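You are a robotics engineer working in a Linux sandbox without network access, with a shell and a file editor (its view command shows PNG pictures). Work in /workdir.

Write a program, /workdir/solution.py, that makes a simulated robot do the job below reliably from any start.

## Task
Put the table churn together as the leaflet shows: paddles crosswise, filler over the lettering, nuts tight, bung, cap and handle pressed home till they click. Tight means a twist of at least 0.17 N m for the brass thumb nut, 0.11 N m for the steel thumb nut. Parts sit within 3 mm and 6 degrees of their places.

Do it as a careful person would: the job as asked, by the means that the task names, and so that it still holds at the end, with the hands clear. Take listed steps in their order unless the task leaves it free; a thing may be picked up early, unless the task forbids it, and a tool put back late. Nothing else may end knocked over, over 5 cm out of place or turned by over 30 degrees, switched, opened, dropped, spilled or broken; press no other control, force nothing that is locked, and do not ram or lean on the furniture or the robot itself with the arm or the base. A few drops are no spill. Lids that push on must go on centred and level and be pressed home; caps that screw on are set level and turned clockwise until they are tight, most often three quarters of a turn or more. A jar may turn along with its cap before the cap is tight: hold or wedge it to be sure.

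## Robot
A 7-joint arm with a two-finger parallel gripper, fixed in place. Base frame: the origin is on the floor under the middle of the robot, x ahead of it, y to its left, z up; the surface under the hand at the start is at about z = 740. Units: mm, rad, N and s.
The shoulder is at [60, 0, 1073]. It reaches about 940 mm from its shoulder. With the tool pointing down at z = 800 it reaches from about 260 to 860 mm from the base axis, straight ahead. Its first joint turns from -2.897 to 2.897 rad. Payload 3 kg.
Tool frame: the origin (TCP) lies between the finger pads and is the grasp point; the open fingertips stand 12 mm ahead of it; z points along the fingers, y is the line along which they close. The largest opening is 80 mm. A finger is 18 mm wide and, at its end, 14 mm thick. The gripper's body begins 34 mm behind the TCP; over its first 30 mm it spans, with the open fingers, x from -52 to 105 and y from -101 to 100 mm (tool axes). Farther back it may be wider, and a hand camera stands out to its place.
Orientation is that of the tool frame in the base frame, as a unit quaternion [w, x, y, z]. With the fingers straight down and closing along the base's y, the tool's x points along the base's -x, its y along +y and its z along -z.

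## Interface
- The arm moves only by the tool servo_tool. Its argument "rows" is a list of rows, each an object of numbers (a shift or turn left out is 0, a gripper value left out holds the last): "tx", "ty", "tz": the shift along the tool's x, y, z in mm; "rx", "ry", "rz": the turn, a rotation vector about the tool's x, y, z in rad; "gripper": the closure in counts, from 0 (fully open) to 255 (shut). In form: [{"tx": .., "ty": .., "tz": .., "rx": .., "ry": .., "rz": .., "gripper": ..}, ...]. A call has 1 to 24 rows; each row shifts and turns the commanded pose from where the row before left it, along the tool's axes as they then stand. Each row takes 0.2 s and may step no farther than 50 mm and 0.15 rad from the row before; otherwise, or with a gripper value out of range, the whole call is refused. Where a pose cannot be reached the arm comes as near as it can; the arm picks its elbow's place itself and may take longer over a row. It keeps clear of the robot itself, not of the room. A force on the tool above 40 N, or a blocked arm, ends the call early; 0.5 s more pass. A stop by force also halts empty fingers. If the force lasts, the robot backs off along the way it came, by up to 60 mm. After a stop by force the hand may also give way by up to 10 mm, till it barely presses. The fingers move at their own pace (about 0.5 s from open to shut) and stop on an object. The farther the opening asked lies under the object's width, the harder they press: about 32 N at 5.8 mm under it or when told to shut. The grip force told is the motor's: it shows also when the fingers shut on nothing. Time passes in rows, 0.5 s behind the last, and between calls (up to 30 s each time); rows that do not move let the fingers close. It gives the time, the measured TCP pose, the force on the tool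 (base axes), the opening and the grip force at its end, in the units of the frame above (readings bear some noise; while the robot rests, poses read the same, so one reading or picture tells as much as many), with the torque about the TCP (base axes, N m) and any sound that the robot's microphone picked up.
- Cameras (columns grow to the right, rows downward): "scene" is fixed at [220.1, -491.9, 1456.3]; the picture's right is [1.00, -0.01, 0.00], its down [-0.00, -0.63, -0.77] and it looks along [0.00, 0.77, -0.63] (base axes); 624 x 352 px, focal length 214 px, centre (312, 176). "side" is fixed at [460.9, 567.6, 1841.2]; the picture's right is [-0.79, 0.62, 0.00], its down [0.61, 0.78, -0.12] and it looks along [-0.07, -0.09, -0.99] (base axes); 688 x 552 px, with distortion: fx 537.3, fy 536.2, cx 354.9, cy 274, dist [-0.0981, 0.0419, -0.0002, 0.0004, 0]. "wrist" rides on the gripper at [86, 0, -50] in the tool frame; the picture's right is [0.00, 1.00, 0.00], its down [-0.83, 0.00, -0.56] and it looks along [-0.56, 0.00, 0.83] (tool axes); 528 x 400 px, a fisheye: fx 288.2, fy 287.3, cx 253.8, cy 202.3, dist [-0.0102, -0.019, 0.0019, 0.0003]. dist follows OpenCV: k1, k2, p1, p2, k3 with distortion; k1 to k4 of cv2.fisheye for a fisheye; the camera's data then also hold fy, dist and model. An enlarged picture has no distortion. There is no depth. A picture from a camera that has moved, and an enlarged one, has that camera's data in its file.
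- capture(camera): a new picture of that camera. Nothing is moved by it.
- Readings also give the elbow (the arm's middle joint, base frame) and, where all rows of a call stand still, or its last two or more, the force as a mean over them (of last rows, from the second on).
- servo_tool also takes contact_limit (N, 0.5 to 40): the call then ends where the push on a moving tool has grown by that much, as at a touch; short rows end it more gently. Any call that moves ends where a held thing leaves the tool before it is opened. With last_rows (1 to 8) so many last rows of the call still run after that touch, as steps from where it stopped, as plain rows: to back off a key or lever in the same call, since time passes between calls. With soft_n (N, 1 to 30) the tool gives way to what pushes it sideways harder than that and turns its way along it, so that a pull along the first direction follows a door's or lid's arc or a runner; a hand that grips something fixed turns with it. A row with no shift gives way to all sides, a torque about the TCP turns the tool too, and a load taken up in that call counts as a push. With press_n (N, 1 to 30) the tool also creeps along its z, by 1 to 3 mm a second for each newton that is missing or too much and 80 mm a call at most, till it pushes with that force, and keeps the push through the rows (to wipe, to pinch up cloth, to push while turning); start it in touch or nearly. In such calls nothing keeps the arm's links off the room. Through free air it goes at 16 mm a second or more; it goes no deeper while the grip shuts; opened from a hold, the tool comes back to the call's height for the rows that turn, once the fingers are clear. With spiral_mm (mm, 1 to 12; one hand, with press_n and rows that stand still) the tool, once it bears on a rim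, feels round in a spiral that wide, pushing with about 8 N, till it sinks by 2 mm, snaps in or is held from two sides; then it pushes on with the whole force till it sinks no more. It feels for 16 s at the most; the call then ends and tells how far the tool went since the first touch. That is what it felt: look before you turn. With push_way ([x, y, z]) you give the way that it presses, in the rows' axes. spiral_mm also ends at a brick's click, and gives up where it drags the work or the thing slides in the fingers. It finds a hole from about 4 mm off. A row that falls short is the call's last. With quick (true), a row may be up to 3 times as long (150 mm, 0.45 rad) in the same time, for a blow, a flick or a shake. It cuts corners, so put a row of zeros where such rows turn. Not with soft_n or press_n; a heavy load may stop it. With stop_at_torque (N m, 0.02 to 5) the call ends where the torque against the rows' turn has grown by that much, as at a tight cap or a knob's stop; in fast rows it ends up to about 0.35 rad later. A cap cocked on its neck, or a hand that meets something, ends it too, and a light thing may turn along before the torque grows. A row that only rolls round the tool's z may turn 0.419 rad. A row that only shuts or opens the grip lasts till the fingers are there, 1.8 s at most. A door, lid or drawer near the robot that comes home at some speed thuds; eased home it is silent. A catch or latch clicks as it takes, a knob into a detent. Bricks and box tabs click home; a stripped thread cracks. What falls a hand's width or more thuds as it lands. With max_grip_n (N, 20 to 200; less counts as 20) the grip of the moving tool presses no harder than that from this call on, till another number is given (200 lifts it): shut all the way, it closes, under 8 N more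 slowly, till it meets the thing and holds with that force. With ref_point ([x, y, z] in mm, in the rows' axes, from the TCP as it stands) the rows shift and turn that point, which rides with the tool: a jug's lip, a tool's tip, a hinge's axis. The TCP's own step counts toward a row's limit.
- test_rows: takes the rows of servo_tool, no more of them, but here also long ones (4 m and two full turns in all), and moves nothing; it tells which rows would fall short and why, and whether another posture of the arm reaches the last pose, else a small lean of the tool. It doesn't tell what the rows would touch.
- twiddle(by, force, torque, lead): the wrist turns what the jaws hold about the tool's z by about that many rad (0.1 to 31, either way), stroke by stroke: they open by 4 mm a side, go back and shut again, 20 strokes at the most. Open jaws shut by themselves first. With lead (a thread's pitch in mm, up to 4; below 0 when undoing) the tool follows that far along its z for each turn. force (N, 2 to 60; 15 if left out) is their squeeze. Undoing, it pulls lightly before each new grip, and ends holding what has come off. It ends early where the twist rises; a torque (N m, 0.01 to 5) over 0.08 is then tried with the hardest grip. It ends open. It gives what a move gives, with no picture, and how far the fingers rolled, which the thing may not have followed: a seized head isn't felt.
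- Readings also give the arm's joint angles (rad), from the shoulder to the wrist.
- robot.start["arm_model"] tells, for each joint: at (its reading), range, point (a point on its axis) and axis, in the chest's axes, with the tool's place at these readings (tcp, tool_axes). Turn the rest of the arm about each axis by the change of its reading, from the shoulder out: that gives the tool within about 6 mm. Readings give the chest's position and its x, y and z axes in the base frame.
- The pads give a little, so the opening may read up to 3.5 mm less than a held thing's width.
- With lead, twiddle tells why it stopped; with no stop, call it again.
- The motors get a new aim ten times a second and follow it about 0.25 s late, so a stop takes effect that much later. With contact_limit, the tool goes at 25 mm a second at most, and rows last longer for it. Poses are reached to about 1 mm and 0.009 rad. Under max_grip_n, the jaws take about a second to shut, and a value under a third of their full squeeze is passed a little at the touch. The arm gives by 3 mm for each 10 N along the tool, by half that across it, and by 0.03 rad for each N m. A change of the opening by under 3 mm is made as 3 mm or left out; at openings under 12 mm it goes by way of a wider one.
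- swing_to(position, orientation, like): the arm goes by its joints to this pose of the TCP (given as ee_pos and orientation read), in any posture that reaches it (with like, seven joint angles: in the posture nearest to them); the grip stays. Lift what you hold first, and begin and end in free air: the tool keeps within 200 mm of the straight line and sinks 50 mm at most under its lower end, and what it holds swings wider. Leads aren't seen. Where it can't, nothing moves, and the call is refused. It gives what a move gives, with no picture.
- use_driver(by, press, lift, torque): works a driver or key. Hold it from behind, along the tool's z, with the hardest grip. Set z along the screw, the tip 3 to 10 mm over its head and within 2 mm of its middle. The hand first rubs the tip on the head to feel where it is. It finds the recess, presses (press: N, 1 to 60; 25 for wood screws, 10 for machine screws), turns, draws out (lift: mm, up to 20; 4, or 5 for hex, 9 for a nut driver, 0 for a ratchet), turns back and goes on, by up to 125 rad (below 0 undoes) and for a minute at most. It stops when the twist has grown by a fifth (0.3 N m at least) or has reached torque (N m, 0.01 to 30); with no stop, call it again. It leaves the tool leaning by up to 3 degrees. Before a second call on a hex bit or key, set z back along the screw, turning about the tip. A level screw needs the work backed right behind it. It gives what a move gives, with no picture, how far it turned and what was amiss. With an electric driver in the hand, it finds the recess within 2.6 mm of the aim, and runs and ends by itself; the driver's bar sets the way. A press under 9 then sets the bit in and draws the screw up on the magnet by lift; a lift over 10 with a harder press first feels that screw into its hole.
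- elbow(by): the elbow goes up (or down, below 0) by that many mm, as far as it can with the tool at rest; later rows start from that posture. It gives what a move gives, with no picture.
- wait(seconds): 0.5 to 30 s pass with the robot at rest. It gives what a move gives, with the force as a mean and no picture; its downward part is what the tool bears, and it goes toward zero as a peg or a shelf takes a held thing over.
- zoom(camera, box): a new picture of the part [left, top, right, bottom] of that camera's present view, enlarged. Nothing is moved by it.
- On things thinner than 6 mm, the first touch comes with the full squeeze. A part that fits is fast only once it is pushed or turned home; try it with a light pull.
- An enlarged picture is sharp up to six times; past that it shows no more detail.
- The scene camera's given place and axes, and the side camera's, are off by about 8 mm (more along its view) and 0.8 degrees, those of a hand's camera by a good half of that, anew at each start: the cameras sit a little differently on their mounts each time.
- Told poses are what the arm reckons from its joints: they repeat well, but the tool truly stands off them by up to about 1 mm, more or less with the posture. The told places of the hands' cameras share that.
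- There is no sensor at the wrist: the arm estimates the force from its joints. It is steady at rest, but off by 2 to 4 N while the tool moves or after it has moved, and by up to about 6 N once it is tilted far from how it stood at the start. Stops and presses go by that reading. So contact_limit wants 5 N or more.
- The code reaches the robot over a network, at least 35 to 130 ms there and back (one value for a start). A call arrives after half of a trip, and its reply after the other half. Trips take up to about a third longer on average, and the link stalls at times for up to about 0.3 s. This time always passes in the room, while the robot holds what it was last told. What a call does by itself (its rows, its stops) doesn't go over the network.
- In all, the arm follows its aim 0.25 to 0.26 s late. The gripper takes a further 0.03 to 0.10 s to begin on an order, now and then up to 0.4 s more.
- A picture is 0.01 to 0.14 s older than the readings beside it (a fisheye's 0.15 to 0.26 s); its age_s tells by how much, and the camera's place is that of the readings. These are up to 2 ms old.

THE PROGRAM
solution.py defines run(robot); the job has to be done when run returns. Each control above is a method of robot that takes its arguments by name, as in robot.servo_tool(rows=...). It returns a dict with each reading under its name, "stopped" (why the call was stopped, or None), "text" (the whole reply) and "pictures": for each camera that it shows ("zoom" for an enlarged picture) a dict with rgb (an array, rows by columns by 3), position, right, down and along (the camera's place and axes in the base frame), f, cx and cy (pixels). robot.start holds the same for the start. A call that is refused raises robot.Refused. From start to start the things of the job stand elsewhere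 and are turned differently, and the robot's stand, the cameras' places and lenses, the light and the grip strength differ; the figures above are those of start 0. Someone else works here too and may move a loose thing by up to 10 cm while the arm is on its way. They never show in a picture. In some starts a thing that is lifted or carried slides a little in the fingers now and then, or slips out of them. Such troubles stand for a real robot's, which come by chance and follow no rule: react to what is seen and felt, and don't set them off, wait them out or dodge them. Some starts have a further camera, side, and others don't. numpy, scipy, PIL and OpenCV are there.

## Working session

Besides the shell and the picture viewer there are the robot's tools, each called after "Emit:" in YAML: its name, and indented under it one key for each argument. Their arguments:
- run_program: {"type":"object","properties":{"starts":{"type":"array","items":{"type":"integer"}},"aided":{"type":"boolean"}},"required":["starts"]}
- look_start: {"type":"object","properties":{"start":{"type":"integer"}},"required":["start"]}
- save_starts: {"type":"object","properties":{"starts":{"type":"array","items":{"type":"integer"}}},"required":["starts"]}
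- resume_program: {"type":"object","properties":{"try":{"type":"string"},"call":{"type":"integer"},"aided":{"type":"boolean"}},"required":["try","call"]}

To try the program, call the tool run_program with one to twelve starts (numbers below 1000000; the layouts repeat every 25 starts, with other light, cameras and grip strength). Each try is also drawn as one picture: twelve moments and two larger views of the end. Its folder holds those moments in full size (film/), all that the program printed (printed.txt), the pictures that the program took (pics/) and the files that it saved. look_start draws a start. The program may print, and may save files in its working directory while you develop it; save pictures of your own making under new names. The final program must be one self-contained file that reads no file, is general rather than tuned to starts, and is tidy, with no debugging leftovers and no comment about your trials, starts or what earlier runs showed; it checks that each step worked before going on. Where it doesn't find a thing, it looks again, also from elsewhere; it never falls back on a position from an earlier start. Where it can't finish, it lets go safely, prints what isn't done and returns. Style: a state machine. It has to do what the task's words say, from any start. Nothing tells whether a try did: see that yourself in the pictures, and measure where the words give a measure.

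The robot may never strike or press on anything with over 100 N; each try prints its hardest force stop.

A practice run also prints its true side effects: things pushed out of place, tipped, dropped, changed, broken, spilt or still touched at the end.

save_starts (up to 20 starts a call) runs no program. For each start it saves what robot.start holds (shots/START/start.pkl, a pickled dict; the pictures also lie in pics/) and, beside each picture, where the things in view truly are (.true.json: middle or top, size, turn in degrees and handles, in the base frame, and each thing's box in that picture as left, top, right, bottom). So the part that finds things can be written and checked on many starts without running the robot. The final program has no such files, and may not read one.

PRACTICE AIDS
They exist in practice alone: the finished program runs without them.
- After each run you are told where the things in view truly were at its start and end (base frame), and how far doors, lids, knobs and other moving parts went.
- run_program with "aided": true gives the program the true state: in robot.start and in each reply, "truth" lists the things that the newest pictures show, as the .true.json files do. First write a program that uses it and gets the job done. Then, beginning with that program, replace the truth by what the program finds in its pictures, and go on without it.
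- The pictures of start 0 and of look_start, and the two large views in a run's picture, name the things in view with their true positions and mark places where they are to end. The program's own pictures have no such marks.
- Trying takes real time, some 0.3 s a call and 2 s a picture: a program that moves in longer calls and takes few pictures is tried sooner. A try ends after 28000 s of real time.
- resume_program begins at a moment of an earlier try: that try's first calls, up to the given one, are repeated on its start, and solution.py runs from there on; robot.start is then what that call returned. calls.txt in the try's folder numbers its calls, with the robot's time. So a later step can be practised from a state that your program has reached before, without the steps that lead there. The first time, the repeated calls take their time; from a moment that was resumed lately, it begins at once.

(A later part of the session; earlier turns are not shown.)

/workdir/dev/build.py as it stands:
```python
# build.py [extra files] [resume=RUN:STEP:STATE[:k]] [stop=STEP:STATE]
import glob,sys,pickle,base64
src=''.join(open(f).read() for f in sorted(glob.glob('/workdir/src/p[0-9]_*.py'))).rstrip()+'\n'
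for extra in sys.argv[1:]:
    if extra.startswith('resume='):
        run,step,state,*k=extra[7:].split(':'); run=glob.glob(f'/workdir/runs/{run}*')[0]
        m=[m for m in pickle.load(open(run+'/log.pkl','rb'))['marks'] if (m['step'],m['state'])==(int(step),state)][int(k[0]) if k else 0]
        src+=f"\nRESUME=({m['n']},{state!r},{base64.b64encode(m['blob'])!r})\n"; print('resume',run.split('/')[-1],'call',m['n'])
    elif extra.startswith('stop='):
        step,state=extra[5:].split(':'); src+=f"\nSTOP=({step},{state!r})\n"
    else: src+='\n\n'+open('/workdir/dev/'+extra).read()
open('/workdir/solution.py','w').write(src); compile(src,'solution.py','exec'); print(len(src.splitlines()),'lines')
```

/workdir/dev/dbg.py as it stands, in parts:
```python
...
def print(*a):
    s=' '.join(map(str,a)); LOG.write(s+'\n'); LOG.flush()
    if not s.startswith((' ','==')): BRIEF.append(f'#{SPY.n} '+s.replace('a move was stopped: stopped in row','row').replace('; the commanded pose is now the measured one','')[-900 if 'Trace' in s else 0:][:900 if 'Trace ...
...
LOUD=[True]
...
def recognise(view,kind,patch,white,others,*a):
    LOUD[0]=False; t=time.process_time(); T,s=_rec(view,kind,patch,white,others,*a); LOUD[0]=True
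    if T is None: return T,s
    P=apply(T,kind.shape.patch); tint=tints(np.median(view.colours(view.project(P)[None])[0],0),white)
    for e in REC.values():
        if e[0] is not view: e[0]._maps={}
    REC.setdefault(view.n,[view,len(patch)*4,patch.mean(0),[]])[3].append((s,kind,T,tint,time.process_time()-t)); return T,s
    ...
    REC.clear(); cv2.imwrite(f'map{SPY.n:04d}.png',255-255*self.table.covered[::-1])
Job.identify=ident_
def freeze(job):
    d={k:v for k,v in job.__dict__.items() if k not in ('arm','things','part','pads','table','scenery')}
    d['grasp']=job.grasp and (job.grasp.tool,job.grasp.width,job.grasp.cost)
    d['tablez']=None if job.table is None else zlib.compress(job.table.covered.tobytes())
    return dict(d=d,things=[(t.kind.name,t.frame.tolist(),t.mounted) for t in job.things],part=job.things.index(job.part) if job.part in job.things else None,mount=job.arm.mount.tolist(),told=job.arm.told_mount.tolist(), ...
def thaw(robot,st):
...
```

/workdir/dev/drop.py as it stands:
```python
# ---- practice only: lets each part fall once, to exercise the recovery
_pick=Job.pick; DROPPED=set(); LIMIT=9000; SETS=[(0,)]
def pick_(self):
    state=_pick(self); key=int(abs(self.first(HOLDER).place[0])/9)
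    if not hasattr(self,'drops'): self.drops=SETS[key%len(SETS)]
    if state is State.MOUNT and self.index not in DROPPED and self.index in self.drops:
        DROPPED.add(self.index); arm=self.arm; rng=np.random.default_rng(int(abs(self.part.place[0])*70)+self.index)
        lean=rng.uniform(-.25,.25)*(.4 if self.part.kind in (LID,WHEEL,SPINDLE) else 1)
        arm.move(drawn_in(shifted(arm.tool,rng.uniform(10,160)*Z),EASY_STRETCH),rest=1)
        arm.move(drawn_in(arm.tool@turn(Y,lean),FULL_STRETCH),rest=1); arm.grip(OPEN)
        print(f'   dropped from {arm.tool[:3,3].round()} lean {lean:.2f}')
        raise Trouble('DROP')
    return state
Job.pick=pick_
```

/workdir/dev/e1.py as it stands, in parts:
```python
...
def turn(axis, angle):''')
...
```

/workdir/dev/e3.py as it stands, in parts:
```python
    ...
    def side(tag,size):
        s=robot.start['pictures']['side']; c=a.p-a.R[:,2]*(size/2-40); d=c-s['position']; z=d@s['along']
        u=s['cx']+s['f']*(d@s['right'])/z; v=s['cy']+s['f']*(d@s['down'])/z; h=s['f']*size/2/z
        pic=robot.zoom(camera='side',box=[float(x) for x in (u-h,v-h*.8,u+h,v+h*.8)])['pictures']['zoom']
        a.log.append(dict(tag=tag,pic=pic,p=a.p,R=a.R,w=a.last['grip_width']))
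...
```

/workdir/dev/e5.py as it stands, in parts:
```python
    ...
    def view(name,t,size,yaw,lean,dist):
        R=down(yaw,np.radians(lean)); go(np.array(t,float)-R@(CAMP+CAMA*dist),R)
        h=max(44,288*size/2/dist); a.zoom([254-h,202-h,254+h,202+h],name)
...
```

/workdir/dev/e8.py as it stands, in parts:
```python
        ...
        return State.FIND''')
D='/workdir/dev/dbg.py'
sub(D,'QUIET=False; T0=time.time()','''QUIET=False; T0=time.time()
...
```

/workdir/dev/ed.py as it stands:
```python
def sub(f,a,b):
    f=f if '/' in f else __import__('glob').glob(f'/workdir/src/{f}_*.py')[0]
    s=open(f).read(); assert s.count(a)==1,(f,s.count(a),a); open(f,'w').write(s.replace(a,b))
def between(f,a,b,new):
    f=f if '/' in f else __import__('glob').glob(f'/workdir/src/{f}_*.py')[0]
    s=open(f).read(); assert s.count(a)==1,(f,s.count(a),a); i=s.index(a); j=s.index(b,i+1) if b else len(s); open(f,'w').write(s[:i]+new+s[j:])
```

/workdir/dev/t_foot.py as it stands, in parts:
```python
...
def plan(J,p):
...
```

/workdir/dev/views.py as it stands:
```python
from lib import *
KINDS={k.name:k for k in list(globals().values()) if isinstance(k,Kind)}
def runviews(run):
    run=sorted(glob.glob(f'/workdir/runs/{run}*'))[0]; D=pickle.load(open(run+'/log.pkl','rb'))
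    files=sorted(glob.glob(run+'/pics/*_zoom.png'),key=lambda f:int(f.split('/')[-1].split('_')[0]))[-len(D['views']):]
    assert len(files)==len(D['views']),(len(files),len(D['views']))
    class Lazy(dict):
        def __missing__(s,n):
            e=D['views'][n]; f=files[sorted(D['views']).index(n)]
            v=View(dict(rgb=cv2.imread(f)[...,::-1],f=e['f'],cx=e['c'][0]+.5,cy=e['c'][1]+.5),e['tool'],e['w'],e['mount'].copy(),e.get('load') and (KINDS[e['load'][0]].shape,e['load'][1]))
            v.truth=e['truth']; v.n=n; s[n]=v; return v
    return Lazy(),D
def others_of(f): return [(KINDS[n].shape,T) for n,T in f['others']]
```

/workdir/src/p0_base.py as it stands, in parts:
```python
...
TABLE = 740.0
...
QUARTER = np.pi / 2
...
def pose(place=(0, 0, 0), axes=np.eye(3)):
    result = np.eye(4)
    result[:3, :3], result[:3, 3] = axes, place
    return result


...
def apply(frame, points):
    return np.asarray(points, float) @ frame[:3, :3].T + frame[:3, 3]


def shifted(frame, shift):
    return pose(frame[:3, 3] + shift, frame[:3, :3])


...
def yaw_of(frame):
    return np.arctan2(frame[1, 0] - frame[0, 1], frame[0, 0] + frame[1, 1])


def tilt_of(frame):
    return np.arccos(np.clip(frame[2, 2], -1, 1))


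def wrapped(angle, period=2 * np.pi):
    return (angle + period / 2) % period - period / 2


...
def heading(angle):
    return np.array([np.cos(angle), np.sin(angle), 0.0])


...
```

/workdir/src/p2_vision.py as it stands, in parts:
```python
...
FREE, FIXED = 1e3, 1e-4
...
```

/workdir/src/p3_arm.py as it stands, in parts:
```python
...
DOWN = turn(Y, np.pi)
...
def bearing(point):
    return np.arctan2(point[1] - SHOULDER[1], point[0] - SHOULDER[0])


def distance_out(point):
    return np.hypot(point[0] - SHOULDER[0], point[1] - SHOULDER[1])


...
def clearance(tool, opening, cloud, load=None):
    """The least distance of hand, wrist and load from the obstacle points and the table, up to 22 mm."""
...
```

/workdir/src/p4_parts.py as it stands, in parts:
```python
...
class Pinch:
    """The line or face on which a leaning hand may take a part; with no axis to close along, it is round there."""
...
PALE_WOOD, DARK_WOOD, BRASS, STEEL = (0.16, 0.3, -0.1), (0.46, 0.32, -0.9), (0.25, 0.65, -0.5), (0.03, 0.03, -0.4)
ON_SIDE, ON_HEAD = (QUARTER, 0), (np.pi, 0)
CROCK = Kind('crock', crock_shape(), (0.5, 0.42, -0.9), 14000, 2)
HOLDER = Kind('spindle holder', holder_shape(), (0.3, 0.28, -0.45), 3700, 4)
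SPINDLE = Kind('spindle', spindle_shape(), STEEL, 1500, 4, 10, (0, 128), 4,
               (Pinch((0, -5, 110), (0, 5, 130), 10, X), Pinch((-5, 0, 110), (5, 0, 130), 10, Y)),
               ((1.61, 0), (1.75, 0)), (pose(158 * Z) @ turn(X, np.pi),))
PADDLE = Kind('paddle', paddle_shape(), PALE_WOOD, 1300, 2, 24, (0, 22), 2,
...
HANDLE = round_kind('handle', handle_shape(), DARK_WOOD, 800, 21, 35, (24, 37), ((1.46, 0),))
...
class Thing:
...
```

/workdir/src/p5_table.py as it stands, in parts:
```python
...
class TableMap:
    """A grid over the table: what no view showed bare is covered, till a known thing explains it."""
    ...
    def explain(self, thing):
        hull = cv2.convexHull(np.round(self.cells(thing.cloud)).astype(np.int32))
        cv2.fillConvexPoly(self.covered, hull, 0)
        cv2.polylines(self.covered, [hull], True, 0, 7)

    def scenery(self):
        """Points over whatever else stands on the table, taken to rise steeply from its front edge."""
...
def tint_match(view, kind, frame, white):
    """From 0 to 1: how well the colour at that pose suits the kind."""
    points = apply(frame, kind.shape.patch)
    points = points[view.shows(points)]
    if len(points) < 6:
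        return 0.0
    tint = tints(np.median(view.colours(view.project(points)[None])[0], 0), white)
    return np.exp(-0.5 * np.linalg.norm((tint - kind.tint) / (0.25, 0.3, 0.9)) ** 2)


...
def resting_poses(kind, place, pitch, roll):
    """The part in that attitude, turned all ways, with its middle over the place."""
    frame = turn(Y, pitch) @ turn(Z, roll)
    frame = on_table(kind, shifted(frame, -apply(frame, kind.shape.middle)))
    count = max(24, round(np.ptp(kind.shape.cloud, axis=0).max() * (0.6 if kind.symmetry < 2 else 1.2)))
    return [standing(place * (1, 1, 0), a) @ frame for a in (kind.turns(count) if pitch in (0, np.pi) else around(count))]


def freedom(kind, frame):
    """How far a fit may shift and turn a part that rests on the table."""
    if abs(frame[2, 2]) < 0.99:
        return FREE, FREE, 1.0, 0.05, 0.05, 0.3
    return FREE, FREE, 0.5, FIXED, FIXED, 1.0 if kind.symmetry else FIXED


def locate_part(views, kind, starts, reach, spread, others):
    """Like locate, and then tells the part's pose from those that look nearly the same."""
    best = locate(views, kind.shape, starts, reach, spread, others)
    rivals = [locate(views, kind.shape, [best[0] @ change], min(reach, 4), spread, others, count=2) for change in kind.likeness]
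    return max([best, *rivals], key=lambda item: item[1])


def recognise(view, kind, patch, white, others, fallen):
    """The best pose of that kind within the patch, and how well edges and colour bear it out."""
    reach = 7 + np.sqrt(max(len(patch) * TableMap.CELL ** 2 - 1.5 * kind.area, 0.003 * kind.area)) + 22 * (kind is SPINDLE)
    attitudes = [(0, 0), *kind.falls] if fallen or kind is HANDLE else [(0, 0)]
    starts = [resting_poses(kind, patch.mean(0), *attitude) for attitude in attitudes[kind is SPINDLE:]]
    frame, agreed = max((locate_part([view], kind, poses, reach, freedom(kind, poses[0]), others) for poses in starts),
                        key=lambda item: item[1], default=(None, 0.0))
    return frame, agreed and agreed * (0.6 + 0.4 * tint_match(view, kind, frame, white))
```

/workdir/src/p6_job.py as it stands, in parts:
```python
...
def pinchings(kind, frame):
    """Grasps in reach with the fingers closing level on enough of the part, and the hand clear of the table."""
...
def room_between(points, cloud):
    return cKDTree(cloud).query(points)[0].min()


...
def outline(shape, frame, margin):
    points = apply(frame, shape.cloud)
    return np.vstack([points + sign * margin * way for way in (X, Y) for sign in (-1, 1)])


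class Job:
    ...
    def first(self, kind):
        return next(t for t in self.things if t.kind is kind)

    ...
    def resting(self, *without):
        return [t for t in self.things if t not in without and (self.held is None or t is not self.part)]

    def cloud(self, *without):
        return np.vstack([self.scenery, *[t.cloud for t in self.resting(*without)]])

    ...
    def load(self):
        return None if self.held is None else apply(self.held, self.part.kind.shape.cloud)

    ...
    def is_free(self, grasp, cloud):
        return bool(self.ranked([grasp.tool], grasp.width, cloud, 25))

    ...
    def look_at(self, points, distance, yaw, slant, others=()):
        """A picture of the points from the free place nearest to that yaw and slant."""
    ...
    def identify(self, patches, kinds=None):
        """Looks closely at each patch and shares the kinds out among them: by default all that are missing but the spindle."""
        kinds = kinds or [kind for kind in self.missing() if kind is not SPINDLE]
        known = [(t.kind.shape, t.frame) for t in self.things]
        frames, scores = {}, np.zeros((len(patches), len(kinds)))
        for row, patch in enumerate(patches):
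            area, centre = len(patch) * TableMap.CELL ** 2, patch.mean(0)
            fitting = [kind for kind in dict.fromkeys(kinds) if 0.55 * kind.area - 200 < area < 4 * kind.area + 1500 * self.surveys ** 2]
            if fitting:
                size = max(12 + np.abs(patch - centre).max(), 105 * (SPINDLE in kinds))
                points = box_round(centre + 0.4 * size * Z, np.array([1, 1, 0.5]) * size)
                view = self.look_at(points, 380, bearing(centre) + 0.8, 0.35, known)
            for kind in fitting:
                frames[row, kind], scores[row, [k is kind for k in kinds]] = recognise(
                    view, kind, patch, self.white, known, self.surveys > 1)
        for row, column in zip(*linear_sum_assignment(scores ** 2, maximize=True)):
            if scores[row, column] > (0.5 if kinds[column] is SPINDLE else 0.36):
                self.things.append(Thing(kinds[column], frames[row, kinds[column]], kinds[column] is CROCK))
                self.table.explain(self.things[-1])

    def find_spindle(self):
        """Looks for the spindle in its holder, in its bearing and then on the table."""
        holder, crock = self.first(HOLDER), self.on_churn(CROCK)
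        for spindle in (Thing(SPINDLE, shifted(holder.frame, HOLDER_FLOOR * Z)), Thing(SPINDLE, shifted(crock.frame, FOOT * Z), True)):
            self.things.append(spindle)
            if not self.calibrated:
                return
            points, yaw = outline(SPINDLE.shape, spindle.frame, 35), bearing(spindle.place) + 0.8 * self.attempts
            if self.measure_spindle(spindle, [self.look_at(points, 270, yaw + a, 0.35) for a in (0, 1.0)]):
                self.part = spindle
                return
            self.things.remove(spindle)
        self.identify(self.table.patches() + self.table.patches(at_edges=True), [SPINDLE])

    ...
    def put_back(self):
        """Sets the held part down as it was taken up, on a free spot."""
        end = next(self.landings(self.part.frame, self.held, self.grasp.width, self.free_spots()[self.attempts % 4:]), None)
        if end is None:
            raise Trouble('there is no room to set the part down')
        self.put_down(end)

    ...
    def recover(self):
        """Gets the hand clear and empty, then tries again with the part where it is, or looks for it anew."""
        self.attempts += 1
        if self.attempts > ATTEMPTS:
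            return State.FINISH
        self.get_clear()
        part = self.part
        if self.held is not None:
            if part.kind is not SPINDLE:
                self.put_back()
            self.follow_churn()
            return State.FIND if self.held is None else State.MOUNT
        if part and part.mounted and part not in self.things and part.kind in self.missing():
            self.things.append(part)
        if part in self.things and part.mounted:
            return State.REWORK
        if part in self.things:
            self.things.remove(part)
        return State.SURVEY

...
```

View /workdir/pics/m.png

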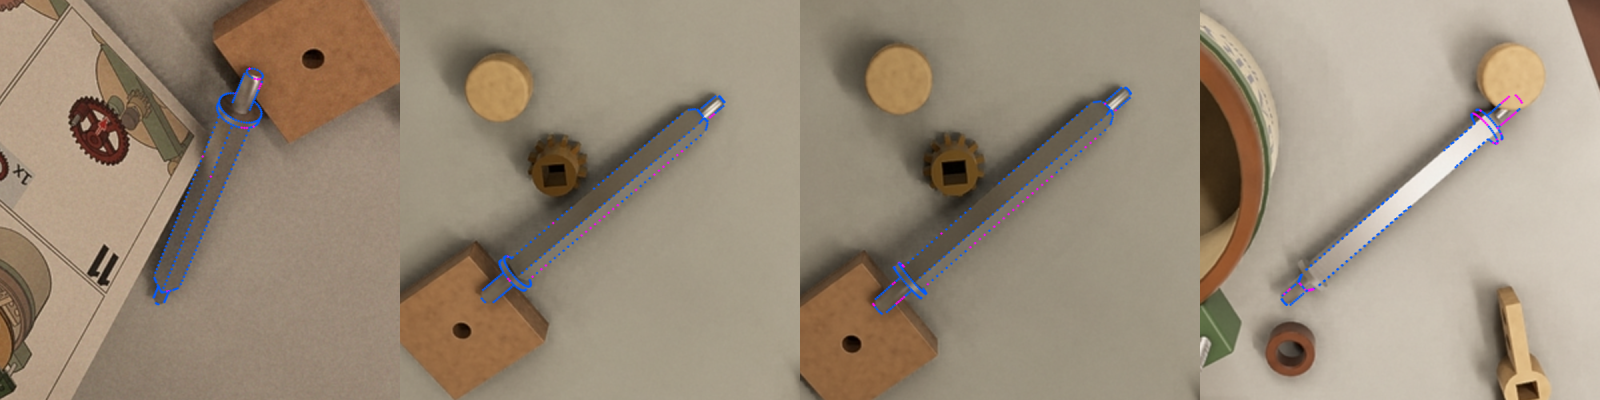

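```bash
cd /workdir/dev; python3 - <<'E'
from ed import *
sub('p4',"STEEL, 1500, 4, 10,","STEEL, 400, 4, 10,")
sub('p4',"((1.61, 0), (1.75, 0)), (pose(158 * Z) @ turn(X, np.pi),))","((1.61, 0), (1.7, 0), (1.7, 0.8)), (pose(158 * Z) @ turn(X, np.pi), *[turn(Z, a) for a in (-0.5, -0.25, 0.25, 0.5, 0.8)]))")
sub('p5','''    if abs(frame[2, 2]) < 0.99:
        return FREE, FREE, 1.0, 0.05, 0.05, 0.3
''','''    if abs(frame[2, 2]) < 0.99:
        return (FREE, FREE, 4.0, 0.12, 0.12, 0.3) if kind is SPINDLE else (FREE, FREE, 1.0, 0.05, 0.05, 0.3)
''')
sub('p5','''    """From 0 to 1: how well the colour at that pose suits the kind."""''','''    """From 0.6 to 1: how well the colour at that pose suits the kind."""''')
sub('p5','''    if len(points) < 6:
        return 0.0
''','''    if len(points) < 6:
        return 0.6
''')
sub('p5',"    return np.exp(-0.5 * np.linalg.norm((tint - kind.tint)","    return 0.6 + 0.4 * np.exp(-0.5 * np.linalg.norm((tint - kind.tint)")
sub('p5',"agreed and agreed * (0.6 + 0.4 * tint_match(view, kind, frame, white))","agreed and agreed * tint_match(view, kind, frame, white)")
sub('p5',"+ 22 * (kind is SPINDLE)","+ 35 * (kind is SPINDLE)")
sub('p5',"reach = 7 + np.sqrt(max(len(patch) * TableMap.CELL ** 2 - 1.5 * kind.area, 0.003 * kind.area)) + 35 * (kind is SPINDLE)",
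 "reach = 55 if kind is SPINDLE else 7 + np.sqrt(max(len(patch) * TableMap.CELL ** 2 - 1.5 * kind.area, 0.003 * kind.area))")
sub('p6','''                frames[row, kind], scores[row, [k is kind for k in kinds]] = recognise(
                    view, kind, patch, self.white, known, self.surveys > 1)
''','''                frame, score = recognise(view, kind, patch, self.white, known, self.surveys > 1)
                if self.surveys > 1 and 0.33 < score < 0.6:
                    frame, score = self.confirm(view, kind, frame, known)
                frames[row, kind], scores[row, [k is kind for k in kinds]] = frame, score
''')
sub('p6','''    def find_spindle(self):''','''    def confirm(self, view, kind, frame, known):
        """Fits a doubtful find anew, in its view and in one from another side."""
        other = self.look_at(outline(kind.shape, frame, 25), 340, yaw_of(view.tool @ DOWN) - QUARTER, 0.35, known)
        frame, agreed = locate_part([view, other], kind, [frame], 2, freedom(kind, frame), known)
        return frame, agreed * tint_match(view, kind, frame, self.white)

    def find_spindle(self):''')
sub('/workdir/dev/dbg.py',"Job.identify=ident_","""Job.identify=ident_
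_confirm=Job.confirm
def confirm_(self,view,kind,frame,known):
    LOUD[0]=False; T,s=_confirm(self,view,kind,frame,known); LOUD[0]=True
    print(f'   confirm#{view.n} {kind.name} {s:.2f} {apply(T,kind.shape.middle).round()} tilt {np.degrees(tilt_of(T)):.0f}'); return T,s
Job.confirm=confirm_""")
E
cat > t_ls2.py <<'E'
from t_foot import *
cases=(('037_start51',137,188,(532,648),1392),('037_start53',143,145,(329,450),1156),('037_start53',145,158,(378,509),888),('037_start53',148,209,(787,392),1264),('037_start51',135,186,(841,386),960))
for run,n,n2,c,A in cases:
    V,D=runviews(run); J=load(run,0,'recover',1); v=V[n]; known=[(t.kind.shape,t.frame) for t in J.things if t.kind is not SPINDLE]; t=time.time()
    T,s=recognise(v,SPINDLE,np.array([[*c,TABLE]]*(A//4)),J.white,known,True); sh=SPINDLE.shape
    B,s2=locate_part([v,V[n2]],SPINDLE,[T],2,freedom(SPINDLE,T),known)
    print(run[-2:],n,f'{s:.2f} {s2:.2f}',apply(B,sh.middle).round(),round(np.degrees(tilt_of(B))),f'{time.time()-t:.0f}s',flush=True)
    if s2>.52:
        J.part=p=Thing(SPINDLE,B); J.things.append(p); J.table.explain(p); J.scenery=J.table.scenery(); J.held=None; print('   ',plan(J,p),flush=True)
E
python3 t_ls2.py
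```

```text
51 137 0.64 0.63 [535. 681. 756.] 98 12s
    (['FAIL'], '5s')
53 143 0.62 0.57 [351. 481. 753.] 97 12s
    (['FAIL'], '32s')
53 145 0.57 0.59 [351. 481. 753.] 97 11s
    (['FAIL'], '31s')
53 148 0.42 0.47 [815. 427. 776.] 93 11s
51 135 0.47 0.49 [880. 411. 764.] 79 12s
```

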